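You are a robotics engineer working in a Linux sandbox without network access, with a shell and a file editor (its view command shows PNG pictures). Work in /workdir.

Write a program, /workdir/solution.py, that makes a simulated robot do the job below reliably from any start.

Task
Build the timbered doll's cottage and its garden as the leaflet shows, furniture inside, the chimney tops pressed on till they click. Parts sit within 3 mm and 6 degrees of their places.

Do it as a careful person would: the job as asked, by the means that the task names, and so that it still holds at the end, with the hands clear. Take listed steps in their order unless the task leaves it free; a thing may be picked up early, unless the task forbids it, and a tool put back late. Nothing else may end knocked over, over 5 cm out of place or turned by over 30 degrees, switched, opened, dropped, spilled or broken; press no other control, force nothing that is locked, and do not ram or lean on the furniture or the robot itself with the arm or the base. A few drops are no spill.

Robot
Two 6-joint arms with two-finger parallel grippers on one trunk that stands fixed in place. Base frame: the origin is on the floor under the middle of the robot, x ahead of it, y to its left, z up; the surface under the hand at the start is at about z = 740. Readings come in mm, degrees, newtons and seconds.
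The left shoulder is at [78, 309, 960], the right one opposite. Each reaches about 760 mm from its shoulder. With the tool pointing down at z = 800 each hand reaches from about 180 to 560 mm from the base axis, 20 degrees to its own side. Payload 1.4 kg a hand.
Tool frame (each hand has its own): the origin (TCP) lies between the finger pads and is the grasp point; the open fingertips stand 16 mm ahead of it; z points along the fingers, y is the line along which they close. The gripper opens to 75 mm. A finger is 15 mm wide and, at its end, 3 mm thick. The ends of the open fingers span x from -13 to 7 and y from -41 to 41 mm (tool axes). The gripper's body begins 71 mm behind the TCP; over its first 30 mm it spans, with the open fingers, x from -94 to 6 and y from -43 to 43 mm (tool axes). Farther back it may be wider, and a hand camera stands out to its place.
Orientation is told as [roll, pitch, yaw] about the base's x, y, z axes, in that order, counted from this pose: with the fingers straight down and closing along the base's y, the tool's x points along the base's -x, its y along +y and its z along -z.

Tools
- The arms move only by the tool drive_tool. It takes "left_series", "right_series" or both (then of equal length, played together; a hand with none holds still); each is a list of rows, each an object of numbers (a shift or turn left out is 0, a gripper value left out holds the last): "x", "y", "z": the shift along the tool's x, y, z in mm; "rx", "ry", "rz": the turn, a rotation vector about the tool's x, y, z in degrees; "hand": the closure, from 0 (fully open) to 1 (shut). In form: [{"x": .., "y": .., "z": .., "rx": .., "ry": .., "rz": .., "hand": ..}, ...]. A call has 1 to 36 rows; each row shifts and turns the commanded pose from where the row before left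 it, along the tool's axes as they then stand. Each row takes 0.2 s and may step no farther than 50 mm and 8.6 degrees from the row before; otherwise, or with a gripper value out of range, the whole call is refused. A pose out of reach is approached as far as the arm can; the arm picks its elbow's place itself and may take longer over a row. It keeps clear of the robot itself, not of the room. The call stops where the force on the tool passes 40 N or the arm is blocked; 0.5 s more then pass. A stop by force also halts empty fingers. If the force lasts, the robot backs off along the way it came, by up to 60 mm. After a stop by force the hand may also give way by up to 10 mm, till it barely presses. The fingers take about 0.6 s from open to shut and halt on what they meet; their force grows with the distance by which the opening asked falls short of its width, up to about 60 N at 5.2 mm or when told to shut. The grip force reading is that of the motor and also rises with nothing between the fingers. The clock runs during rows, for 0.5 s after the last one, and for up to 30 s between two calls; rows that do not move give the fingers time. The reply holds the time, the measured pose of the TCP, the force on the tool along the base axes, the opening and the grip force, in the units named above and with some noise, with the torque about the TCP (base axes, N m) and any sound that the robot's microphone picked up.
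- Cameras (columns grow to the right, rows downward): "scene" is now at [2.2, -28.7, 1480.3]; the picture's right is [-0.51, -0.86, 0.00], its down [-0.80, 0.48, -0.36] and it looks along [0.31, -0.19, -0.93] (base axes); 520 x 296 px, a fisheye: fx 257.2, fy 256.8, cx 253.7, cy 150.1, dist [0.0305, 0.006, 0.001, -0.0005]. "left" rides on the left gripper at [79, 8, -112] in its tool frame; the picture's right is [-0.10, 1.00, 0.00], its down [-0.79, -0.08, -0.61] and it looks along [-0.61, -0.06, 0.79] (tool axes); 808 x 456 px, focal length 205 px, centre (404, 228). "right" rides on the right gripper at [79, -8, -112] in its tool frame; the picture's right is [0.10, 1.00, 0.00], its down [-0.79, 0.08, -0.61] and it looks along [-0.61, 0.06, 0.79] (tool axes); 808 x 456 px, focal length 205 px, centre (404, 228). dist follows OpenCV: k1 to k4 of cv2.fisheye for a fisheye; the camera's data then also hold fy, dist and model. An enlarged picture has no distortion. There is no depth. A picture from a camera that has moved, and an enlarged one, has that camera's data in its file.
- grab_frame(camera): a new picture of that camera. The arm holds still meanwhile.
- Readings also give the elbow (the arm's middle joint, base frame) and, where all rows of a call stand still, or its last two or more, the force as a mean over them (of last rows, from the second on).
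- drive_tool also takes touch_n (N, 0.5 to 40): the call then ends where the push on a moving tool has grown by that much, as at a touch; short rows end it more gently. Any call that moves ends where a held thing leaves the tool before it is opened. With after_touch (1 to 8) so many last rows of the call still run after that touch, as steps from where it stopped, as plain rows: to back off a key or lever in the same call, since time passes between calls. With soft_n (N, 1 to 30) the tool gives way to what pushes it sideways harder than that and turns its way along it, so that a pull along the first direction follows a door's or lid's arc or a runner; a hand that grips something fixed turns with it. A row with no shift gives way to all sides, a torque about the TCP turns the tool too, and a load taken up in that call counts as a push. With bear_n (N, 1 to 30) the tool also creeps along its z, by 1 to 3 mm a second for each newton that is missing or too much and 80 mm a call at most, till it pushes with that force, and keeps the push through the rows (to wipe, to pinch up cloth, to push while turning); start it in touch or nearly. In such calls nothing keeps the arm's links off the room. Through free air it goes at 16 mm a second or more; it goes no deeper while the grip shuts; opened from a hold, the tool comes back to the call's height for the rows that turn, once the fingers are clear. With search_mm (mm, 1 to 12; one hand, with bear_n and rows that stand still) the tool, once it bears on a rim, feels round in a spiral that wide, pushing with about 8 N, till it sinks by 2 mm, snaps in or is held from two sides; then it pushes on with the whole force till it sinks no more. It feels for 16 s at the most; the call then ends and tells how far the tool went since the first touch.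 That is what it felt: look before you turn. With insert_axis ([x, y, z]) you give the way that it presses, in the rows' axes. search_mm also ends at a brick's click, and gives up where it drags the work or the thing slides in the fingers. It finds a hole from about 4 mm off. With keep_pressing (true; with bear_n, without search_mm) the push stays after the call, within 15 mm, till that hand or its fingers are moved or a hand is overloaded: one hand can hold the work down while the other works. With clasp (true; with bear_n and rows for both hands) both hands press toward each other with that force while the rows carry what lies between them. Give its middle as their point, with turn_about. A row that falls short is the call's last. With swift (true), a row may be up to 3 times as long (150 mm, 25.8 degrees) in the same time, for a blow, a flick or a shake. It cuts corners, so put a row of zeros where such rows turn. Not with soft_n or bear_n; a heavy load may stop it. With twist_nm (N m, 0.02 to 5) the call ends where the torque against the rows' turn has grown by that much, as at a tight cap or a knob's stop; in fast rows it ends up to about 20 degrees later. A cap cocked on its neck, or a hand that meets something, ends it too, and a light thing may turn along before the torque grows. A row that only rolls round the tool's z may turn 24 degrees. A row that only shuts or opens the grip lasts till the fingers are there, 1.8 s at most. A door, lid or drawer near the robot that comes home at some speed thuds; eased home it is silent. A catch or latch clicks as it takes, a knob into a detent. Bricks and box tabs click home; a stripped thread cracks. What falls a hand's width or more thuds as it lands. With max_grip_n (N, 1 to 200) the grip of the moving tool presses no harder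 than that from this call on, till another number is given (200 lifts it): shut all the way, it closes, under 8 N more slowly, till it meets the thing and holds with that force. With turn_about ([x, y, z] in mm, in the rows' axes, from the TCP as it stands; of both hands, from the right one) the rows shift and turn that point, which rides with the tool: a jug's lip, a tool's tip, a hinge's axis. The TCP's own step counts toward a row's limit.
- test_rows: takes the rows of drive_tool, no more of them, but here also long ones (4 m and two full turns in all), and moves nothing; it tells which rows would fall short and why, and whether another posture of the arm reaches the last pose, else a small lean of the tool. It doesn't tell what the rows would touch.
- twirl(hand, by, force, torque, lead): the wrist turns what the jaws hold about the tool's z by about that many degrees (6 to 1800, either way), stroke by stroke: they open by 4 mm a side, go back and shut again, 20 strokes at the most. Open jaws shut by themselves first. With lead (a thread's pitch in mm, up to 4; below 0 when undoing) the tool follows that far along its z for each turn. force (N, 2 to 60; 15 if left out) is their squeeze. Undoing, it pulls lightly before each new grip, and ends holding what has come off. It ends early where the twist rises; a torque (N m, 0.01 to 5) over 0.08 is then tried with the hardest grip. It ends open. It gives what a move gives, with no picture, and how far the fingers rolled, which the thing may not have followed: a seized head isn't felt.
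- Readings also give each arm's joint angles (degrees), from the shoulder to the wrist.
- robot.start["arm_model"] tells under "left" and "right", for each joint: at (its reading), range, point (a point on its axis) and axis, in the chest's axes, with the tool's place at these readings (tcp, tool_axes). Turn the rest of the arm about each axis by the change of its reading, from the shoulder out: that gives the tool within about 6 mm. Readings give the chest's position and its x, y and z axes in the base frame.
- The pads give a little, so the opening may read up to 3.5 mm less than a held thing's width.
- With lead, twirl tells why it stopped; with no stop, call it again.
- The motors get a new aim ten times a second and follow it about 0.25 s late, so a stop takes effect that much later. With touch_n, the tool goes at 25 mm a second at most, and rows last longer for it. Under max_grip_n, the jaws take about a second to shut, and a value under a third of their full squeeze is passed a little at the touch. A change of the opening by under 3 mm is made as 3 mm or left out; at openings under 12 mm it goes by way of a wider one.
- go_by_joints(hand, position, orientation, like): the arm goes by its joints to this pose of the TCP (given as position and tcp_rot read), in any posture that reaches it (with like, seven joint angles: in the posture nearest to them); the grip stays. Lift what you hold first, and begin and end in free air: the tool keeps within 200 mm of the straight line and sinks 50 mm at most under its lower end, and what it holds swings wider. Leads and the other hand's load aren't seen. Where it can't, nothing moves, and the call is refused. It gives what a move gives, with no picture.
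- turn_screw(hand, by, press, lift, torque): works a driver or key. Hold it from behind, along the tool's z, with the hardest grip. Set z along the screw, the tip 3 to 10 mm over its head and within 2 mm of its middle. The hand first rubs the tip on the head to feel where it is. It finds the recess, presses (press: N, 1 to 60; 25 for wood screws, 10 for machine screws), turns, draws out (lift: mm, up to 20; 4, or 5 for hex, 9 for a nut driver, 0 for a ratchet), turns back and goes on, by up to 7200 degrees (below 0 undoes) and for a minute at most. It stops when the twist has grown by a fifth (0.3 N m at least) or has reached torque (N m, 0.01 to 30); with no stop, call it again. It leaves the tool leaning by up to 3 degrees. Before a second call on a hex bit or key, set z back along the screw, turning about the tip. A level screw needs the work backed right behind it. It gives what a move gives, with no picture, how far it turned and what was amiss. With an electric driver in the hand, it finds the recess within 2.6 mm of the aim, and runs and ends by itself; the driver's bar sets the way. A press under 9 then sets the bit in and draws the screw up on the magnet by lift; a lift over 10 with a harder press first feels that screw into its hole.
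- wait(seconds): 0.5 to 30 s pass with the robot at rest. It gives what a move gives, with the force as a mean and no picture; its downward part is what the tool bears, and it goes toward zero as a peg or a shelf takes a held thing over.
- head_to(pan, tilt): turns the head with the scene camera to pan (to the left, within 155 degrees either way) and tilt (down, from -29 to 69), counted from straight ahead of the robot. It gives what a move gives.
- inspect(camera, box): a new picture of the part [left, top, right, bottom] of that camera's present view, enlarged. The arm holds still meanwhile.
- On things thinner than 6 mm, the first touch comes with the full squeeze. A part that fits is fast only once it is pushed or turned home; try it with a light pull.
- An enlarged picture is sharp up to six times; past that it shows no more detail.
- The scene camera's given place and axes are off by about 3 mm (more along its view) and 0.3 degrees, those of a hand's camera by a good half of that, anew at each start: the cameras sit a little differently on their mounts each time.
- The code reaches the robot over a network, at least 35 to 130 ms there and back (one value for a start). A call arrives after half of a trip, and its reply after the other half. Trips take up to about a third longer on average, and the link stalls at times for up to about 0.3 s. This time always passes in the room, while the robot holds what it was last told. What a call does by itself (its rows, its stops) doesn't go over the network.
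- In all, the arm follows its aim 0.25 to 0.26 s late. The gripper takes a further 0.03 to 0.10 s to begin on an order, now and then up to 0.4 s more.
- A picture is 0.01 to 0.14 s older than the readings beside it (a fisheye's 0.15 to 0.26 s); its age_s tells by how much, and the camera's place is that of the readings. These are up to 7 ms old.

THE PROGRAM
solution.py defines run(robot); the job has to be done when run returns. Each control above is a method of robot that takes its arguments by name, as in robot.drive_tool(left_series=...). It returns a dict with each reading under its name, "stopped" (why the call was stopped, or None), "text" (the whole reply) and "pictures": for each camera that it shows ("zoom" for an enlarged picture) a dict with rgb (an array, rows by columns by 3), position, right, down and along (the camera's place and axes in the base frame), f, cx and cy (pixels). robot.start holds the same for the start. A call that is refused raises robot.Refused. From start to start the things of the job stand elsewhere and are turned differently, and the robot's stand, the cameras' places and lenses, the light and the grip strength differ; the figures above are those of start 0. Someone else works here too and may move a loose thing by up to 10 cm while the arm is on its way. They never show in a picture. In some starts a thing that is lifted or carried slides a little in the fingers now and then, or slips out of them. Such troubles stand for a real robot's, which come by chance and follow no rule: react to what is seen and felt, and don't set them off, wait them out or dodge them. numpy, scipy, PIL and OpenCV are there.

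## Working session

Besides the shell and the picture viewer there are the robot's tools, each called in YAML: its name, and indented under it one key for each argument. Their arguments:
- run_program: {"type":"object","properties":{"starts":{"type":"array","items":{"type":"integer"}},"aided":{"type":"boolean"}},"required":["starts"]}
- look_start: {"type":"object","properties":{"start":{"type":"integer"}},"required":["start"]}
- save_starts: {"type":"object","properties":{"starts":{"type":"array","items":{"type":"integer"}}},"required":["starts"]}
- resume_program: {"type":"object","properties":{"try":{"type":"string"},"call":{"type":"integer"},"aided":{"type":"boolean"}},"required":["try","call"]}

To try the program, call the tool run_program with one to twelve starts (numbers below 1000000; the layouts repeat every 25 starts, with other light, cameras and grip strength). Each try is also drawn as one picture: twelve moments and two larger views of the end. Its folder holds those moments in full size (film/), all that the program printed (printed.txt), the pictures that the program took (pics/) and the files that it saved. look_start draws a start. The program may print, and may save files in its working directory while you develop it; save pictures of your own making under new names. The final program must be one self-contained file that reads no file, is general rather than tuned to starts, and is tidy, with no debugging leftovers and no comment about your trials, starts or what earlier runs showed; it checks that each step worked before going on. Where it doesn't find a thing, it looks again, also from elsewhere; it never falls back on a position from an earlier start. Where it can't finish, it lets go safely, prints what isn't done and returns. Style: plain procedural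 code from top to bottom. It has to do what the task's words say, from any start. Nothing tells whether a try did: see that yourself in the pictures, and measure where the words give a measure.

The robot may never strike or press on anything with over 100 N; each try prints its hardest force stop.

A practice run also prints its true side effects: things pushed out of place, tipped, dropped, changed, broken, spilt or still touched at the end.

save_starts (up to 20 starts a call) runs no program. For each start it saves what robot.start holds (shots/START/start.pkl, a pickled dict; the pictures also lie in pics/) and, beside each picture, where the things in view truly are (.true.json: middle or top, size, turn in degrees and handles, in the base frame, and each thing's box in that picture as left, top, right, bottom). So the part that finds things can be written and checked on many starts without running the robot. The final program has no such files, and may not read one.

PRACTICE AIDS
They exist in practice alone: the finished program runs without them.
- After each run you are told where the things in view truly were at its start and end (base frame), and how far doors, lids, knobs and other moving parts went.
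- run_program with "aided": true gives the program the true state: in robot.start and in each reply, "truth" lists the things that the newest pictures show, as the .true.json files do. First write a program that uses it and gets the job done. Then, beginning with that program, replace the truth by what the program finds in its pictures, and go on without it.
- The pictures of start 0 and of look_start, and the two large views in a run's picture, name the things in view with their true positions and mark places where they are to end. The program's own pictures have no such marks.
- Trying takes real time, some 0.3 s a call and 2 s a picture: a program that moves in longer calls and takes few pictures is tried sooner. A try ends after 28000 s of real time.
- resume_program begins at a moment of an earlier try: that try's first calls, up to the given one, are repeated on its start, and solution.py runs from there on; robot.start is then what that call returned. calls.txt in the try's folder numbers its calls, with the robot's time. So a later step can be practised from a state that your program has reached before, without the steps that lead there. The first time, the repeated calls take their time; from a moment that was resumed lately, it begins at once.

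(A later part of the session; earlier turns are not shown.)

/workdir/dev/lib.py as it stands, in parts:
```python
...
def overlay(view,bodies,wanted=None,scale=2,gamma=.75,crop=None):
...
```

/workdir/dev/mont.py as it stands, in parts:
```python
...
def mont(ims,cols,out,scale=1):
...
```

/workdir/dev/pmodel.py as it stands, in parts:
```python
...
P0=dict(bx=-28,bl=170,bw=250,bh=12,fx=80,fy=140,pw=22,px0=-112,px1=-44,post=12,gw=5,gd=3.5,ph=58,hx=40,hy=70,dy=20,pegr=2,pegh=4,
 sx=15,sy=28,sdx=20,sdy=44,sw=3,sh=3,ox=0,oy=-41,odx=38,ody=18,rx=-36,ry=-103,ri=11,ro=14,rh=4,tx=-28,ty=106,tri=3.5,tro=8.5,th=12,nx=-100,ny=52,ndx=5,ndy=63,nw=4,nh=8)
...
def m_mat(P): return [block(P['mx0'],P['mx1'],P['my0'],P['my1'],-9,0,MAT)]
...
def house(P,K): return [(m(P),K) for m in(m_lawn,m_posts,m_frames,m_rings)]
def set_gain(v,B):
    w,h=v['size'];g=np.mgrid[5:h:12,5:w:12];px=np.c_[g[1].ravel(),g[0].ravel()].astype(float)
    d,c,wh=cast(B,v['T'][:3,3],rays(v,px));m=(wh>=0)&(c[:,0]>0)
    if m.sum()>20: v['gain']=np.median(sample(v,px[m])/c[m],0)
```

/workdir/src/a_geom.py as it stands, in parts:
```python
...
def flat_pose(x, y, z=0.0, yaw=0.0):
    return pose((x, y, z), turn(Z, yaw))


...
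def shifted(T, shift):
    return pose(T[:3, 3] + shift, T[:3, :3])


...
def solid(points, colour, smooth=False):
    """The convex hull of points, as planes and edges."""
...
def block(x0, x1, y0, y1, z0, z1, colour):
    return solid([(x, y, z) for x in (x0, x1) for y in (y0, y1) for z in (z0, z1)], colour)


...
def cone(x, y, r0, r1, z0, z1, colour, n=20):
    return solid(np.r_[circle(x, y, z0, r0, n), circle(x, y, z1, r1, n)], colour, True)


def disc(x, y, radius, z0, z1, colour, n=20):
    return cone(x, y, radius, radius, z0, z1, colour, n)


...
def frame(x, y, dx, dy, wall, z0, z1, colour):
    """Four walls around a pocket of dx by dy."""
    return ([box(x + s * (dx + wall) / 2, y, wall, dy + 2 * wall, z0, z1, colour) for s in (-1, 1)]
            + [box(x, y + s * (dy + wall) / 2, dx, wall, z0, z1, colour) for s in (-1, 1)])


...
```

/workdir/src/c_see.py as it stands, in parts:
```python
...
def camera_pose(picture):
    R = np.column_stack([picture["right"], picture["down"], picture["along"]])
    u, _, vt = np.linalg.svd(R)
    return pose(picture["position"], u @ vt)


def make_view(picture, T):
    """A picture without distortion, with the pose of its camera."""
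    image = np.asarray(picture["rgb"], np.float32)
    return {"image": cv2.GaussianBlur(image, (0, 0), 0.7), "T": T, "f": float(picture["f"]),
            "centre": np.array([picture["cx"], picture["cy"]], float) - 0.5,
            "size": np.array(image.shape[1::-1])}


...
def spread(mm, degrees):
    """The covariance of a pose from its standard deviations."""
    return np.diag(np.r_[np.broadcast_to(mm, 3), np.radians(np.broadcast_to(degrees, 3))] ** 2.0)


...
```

View /workdir/v/a.png

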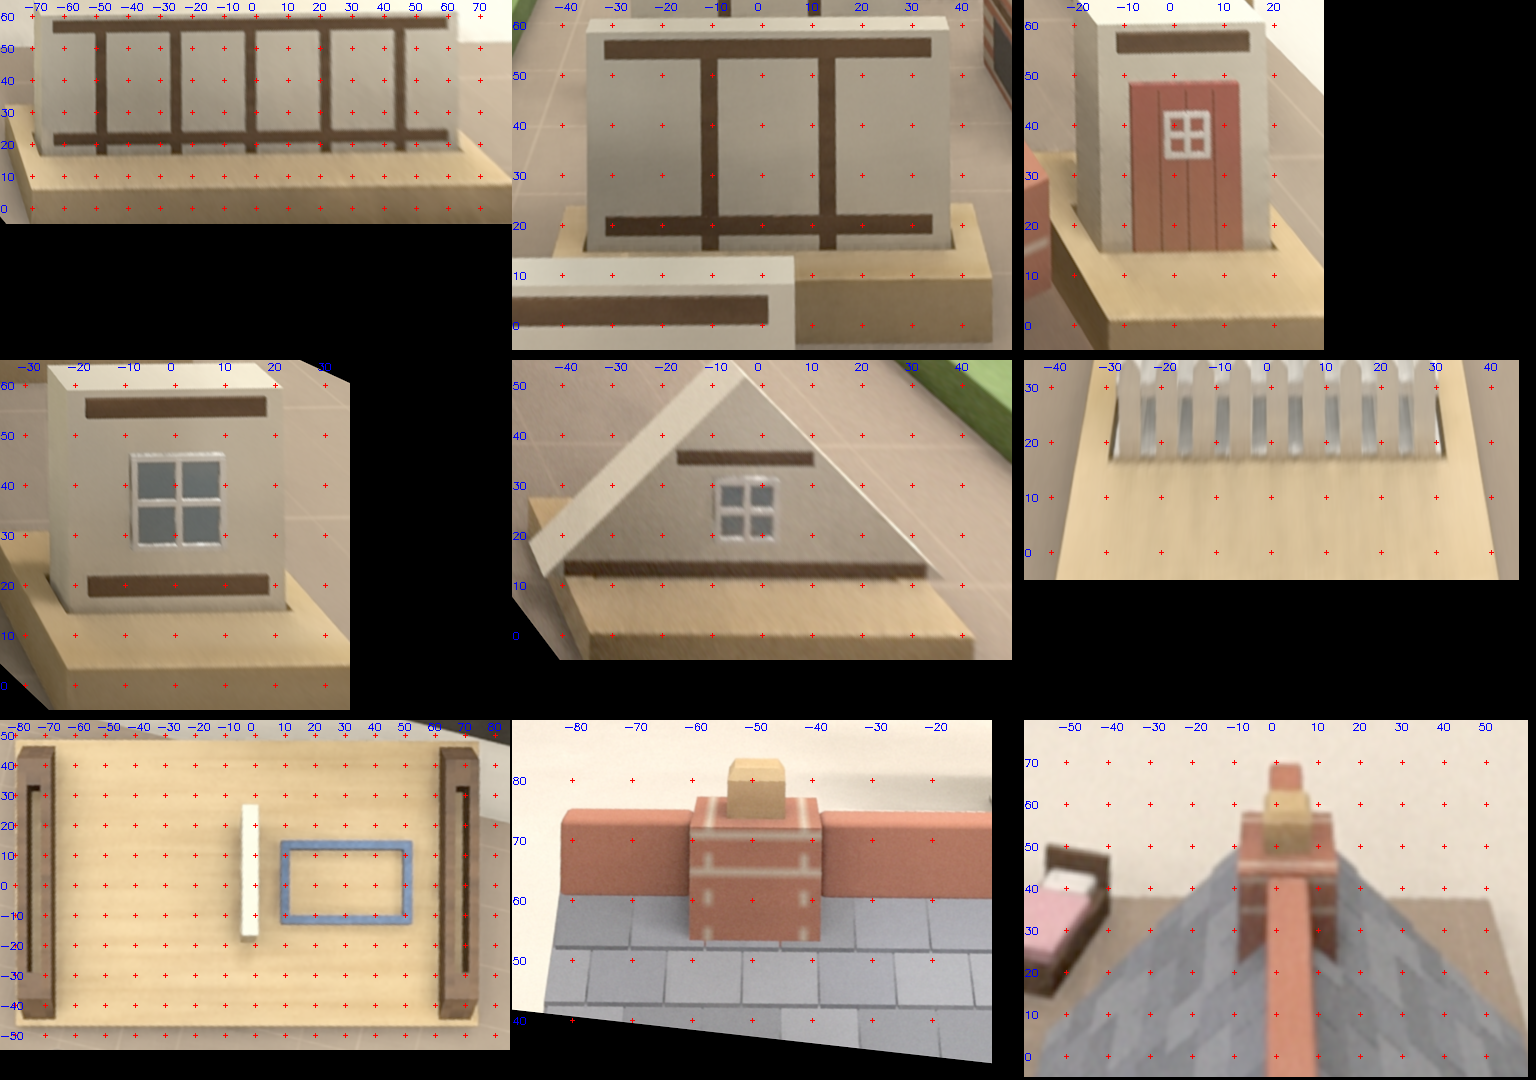

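```bash
cd /workdir; cat >> dev/pmodel.py <<'E'
P0.update(bh=12,sh=4,ndx=4.6,ndy=64.4,nw=3.8,ri=10.8,ro=14.4,tri=3.7,pegr=2.3,sdx=20,sdy=44,gd=3.5,mx0=-255,mx1=65,my0=-390,my1=390)
PLASTER=(255,255,225);BEAM=(125,92,62);RED=(225,95,65);GLASS=(150,165,150);BRICK=(190,100,72);SLATE=(118,118,122);TILE=(185,100,68);PINK=(215,140,140);CLAY=(200,112,66);LEAF=(78,112,52);BARK=(92,60,40);CASK=(150,98,54);BLUE=(70,95,140);WHITE=(215,205,185);CAP=(160,148,125)
def decal(y0,y1,z0,z1,c,t=2.1): return block(-t,t,y0,y1,z0,z1,c)
P0.update(wh=58,bi=3.5,b0=17,b1=21,b2=52.5,b3=56.3,sw_=3.4,st1=23.6,st2=11.8,dw=22,dh=46,ww=18,w0=27,w1=45,hw=16,hl=12,hh=14,hs=4.8,hc=1,gh=7,ghl=12,fh=14)
@cached
def m_panel(P,kind):
    L=dict(long=134,side=74,door=34,win=44)[kind];e=L/2-P['bi']
    out=[box(0,0,4,L,0,P['wh'],PLASTER),decal(-e,e,P['b2'],P['b3'],BEAM)]
    if kind!='door': out.append(decal(-e,e,P['b0'],P['b1'],BEAM))
    if kind in('long','side'):
        for y in([k*P['st1'] for k in range(-2,3)] if kind=='long' else[-P['st2'],P['st2']]): out.append(decal(y-P['sw_']/2,y+P['sw_']/2,2,P['b2'],BEAM))
    if kind=='door': out.append(decal(-P['dw']/2,P['dw']/2,0,P['dh'],RED))
    if kind=='win': out.append(decal(-P['ww']/2+1,P['ww']/2-1,P['w0']+1,P['w1']-1,GLASS))
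    return out
@cached
def m_holder(P,L,hk):
    h=P[hk];w=P['hw']/2;s=P['hs']/2;l=L/2+P['hc']/2;e=L/2+P['hl']/2
    return [block(-w,-s,-e,e,0,h,PINE),block(s,w,-e,e,0,h,PINE),block(-s,s,l,e,0,h,PINE),block(-s,s,-e,-l,0,h,PINE)]
P0.update(gt=7.5,gtw=62,gtop=48.5,gb=41,gz0=33,gz1=36,gzw=14,gl0=8.5,gl1=11.5,glw=36)
@cached
def m_gable(P):
    return [solid([(x,y,z) for x in(-2,2) for y,z in((-P['gb'],P['gt']),(P['gb'],P['gt']),(0,P['gtop']))],PLASTER),box(0,0,4,P['gtw'],0,P['gt'],PLASTER),decal(-P['gzw'],P['gzw'],P['gz0'],P['gz1'],BEAM),decal(-P['glw'],P['glw'],P['gl0'],P['gl1'],BEAM)]
P0.update(kp=7.1,kw=4.4,kt=26.5,ktop=29,kr0=18,kr1=22,kb=8)
@cached
def m_fence(P):
    out=[box(0,0,4,62,0,P['kb'],WHITE),box(0,0,2.5,60,P['kr0'],P['kr1'],WHITE)]
    for k in range(-4,5):
        y=k*P['kp'];w=P['kw']/2
        out.append(solid([(x,y+a,z) for x in(-2,2) for a,z in((-w,P['kb']),(w,P['kb']),(-w,P['kt']),(w,P['kt']),(0,P['ktop']))],WHITE))
    return out
@cached
def m_stair(P): return [block(-9,9,-21+6*k,21,7*k,7*k+7,PINE) for k in range(7)]
P0.update(f0=26,f1=28.5,fmx=16,fmy=36,fbx=15,fby=34,fux=12,fuy=24,fo=10,fo0=3,fo1=19)
@cached
def m_fire(P): return [box(0,0,P['fby'],P['fbx'],0,P['f0'],BRICK),box(0,0,P['fmy'],P['fmx'],P['f0'],P['f1'],OAK),box(0,0,P['fuy'],P['fux'],P['f1'],46,BRICK),box(0,0,2*P['fo'],P['fbx']+.2,P['fo0'],P['fo1'],(70,62,52))]
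P0.update(lt=5,lrh=13,lry=70,lrw=11,lrl=90,lsw=4.8,lsl=63,lpy=0,lpx=0,lpl=44,lpt=4,lph=29,lfx=0,lfy=31,lfdx=22,lfdy=38,lfw=3,lfh=9)
@cached
def m_loft(P):
    out=[box(0,0,96,156,0,P['lt'],PINE),box(P['lpx'],P['lpy'],P['lpl'],P['lpt'],P['lt'],P['lph'],PLASTER)]+frame(P['lfx'],P['lfy'],P['lfdx'],P['lfdy'],P['lfw'],P['lt'],P['lfh'],BLUE)
    for s in(-1,1):
        y=s*P['lry'];w=P['lrw']/2;g=P['lsw']/2;e=P['lrl']/2;l=P['lsl']/2;z=(P['lt'],P['lrh'])
        out+=[block(-e,e,y-w,y-g,*z,OAK),block(-e,e,y+g,y+w,*z,OAK),block(l,e,y-g,y+g,*z,OAK),block(-e,-l,y-g,y+g,*z,OAK)]
    return out
P0.update(re=57,rt=3,rz=60,rl=82,rbw=8,rbt=70,rbl=82,rsy=-48,rsx=18,rsl=22,rst=70.5,rpw=9.5,rpc=76,rpt=78,rpw2=7.5)
@cached
def m_roof(P):
    t=P['rt'];out=[solid([(s*x,y,z) for y in(-P['rl'],P['rl']) for x,z in((P['re'],t/2**.5),(P['re']-t/2**.5,0),(0,P['rz']),(0,P['rz']-t*2**.5))],SLATE) for s in(-1,1)]
    y=P['rsy'];sq=lambda w,z:[(a*w/2,y+b*w/2,z) for a in(-1,1) for b in(-1,1)]
    return out+[box(0,0,P['rbw'],2*P['rbl'],P['rz']-P['rbw']/2,P['rbt'],TILE),box(0,y,P['rsx'],P['rsl'],P['rz']-P['rsx']/2,P['rst'],BRICK),solid(sq(P['rpw'],P['rst'])+sq(P['rpw'],P['rpc'])+sq(P['rpw2'],P['rpt']),PINE)]
P0.update(cb=6,cht=2.5,cp0=7.5,cp1=15,cpw=14,cph=10,cq0=-17.5,cq1=7,cqw=19,cqh=10)
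@cached
def m_cot(P): return [block(-10,10,-18,18-P['cht'],0,P['cb'],OAK),block(-10,10,18-P['cht'],18,0,17,OAK),block(-P['cpw']/2,P['cpw']/2,P['cp0'],P['cp1'],P['cb'],P['cph'],WHITE),block(-P['cqw']/2,P['cqw']/2,P['cq0'],P['cq1'],P['cb'],P['cqh'],PINK)]
P0.update(mbx=18,mby=22,m0=20,m1=23,mpy=9,mpr=2.5,mpc=29,mpr2=1.5,mtop=31)
@cached
def m_chim(P):
    out=[box(0,0,P['mbx'],P['mby'],0,P['m0'],BRICK),box(0,0,22,34,P['m0'],P['m1'],CAP)]
    for s in(-1,1): out+=[disc(0,s*P['mpy'],P['mpr'],P['m1'],P['mpc'],PINE,12),cone(0,s*P['mpy'],P['mpr'],P['mpr2'],P['mpc'],P['mtop'],PINE,12)]
    return out
P0.update(ar0=8.5,ar1=10,ah=26)
@cached
def m_barrel(P): h=P['ah'];return [cone(0,0,P['ar0'],P['ar1'],0,h*.35,CASK),disc(0,0,P['ar1'],h*.35,h*.65,CASK),cone(0,0,P['ar1'],P['ar0'],h*.65,h,CASK)]
P0.update(ux=-220,uy=45,uw=20,uh=14,ur=4)
@cached
def m_stand(P): return [box(0,0,P['uw'],P['uw'],0,P['uh'],PINE),disc(0,0,P['ur'],P['uh'],P['uh']+.1,(90,70,45))]
SLOTS=[('long',30,232),('side',-74,200),('side',-22,200),('door',-22,320),('win',-74,320),('win',-126,182)]
def fixed(P):
    I=np.eye(4);B=house(P,I)+[(m_mat(P),I),(m_stand(P),flat_pose(P['ux'],P['uy']))]
    for k,x,y in SLOTS: B+=[(m_panel(P,k),flat_pose(x,y)),(m_holder(P,dict(long=134,side=74,door=34,win=44)[k],'hh'),flat_pose(x,y))]
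    for x in(-130,-78): B+=[(m_gable(P),flat_pose(x,-215)),(m_holder(P,62,'gh'),flat_pose(x,-215))]
    for y in(55,-55): B+=[(m_fence(P),flat_pose(-160,y)),(m_holder(P,62,'fh'),flat_pose(-160,y))]
    return B
LOOSE5=dict(stair=(15,356,53),fire=(-23,272,-9),loft=(-215,190,166),roof=(2,-250,0),cot=(-61,-367,196),chim=(-177,-336,36),barrel=(-183,-176,0))
for k,v in LOOSE5.items(): P0.update({k+'_x':v[0],k+'_y':v[1],k+'_a':v[2]})
def loose(P): return [(globals()['m_'+k](P),flat_pose(P[k+'_x'],P[k+'_y'],0,P[k+'_a'])) for k in LOOSE5]
def scene5(P): return fixed(P)+loose(P)
E
cat > /tmp/t1.py <<'E'
import sys; sys.path.insert(0,'/workdir/dev')
from pmodel import *
PP=pickle.load(open('runs/011_start5/pics.pkl','rb'));P=dict(P0);B=scene5(P)
V=[]
for i,p in enumerate(PP[:89]):
    T0=shifted(p['T'],[0,0,-1]);v=make_view(p['pic'],T0);set_gain(v,B)
    T,C,f=fit([v],B,range(len(B)),T0,spread(1.5,.2),True,(10,6,3),search=20);v['T']=T;v['i']=i;v['f0']=f;V.append(v)
P8=pickle.load(open('runs/008_start5/pics.pkl','rb'));T0=shifted(camera_pose(P8[3]['pic']),[-448,80,-749]);v=make_view(P8[3]['pic'],T0)
T,C,f=fit([v],B,range(4),T0,spread(3,.3),True,search=20)
S=[make_view(p['pic'],T) for p in P8[1:7]];T,C,f=fit(S,B,range(len(B)),T,spread(3,.3),True);print(f)
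for v in S: v['T']=T;set_gain(v,B)
pickle.dump((V,S),open('dev/V5.pkl','wb'))
print(np.array([v['f0'] for v in V]))
mont([overlay(V[i],B,scale=1)[:,164:644] for i in(11,31,44,46,54,61,69,76,81,88,38,77)],4,'v/a.png',.8)
E
time python3 /tmp/t1.py
```

```text
0.48520094562647753
[0.65 0.56 0.54 0.6  0.64 0.72 0.5  0.64 0.51 0.55 0.54 0.63 0.64 0.55 0.49 0.44 0.42 0.37 0.45 0.31 0.42 0.47 0.55 0.51 0.51 0.52 0.44 0.54 0.35 0.52 0.46
 0.45 0.51 0.48 0.42 0.65 0.44 0.56 0.57 0.72 0.39 0.39 0.49 0.48 0.66 0.29 0.41 0.63 0.57 0.5  0.63 0.54 0.58 0.52 0.47 0.65 0.44 0.54 0.5  0.41 0.38 0.29
 0.24 0.19 0.41 0.4  0.24 0.32 0.61 0.43 0.58 0.53 0.59 0.41 0.54 0.49 0.36 0.46 0.49 0.41 0.46 0.51 0.55 0.48 0.59 0.45 0.55 0.4  0.15]
real	0m19.713s
user	0m18.437s
sys	0m1.398s
```

View /workdir/v/a.png

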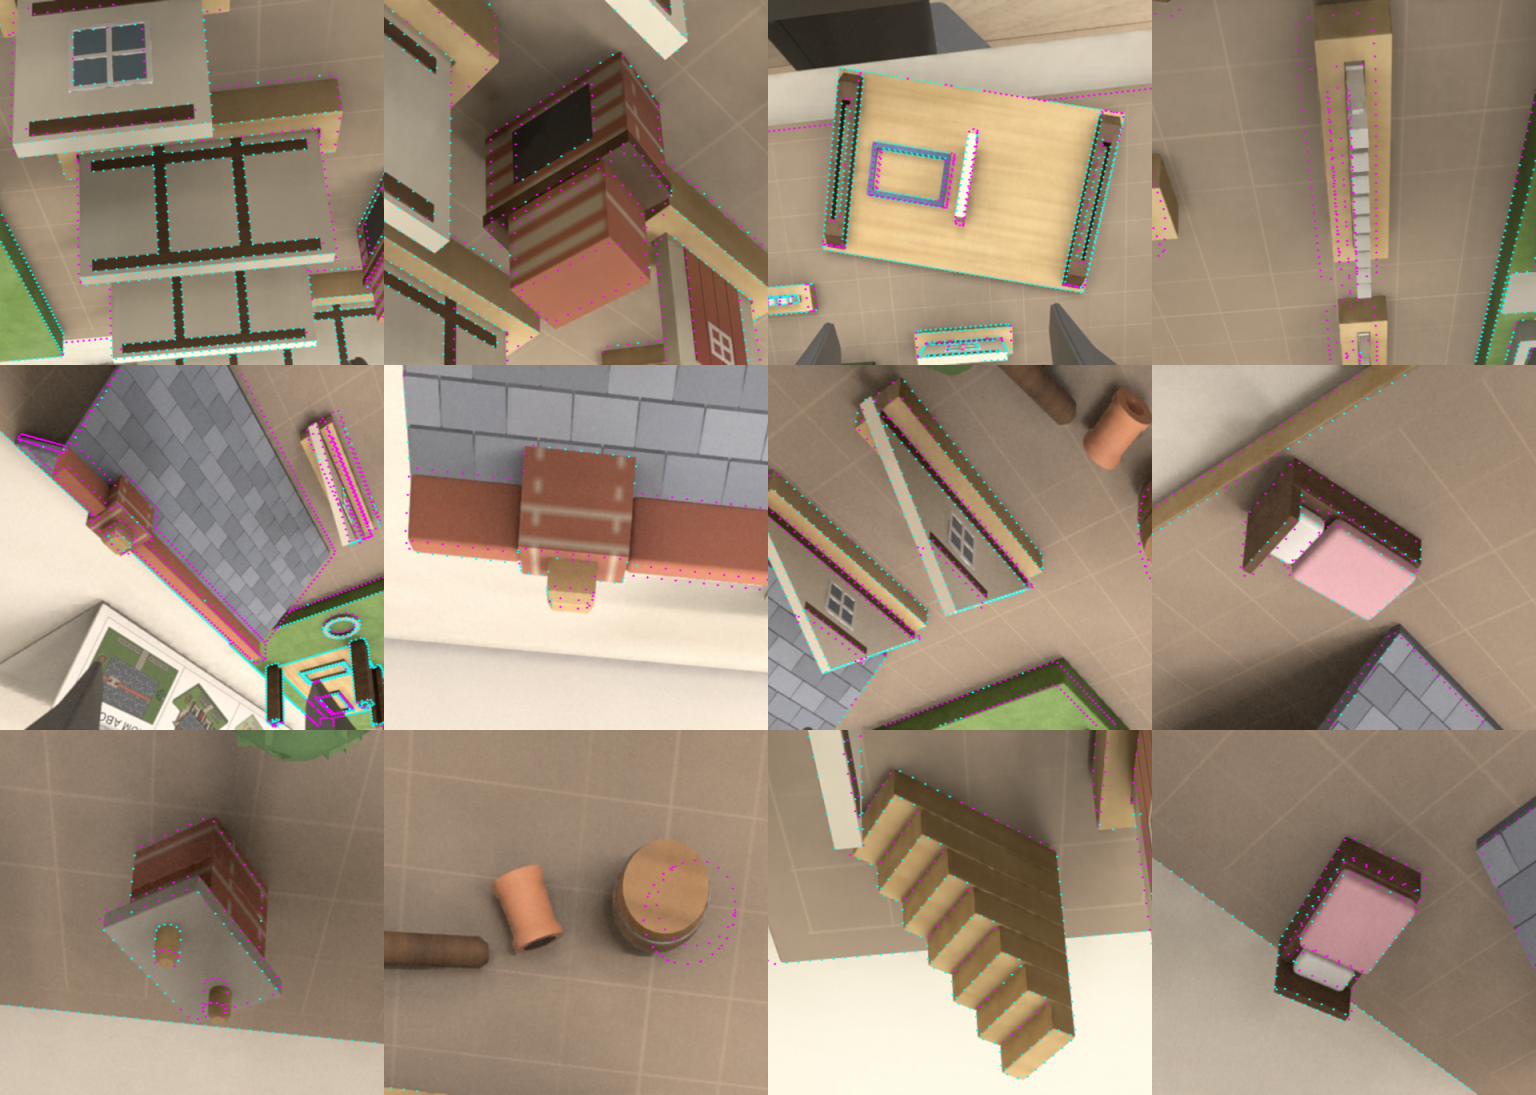

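```bash
cd /workdir; ls; ls src dev runs; wc src/* dev/*.py
```

```text
dev
pics
runs
shots
solution.py
src
start0
tab.py
v
dev:
D.pkl
P.pkl
V5.pkl
__pycache__
explore.py
fitmodel.py
kin.py
lib.py
mini.py
mont.py
pmodel.py
show.py

runs:
002_start1
003_start1
004_start1
005_start1
006_start0
006_start2
006_start8
007_start5
008_start5
009_start5
010_start5
011_start5

src:
a_geom.py
c_see.py
d_arm.py
  159   729  5314 src/a_geom.py
  223  1343 11094 src/c_see.py
  141   941  6961 src/d_arm.py
   39   115  2359 dev/explore.py
   42   128  2450 dev/fitmodel.py
   42    93  2026 dev/kin.py
   43   130  3166 dev/lib.py
   48   130  2324 dev/mini.py
   13    49   664 dev/mont.py
  127   315  8424 dev/pmodel.py
    8    23   443 dev/show.py
  885  3996 45225 total
```

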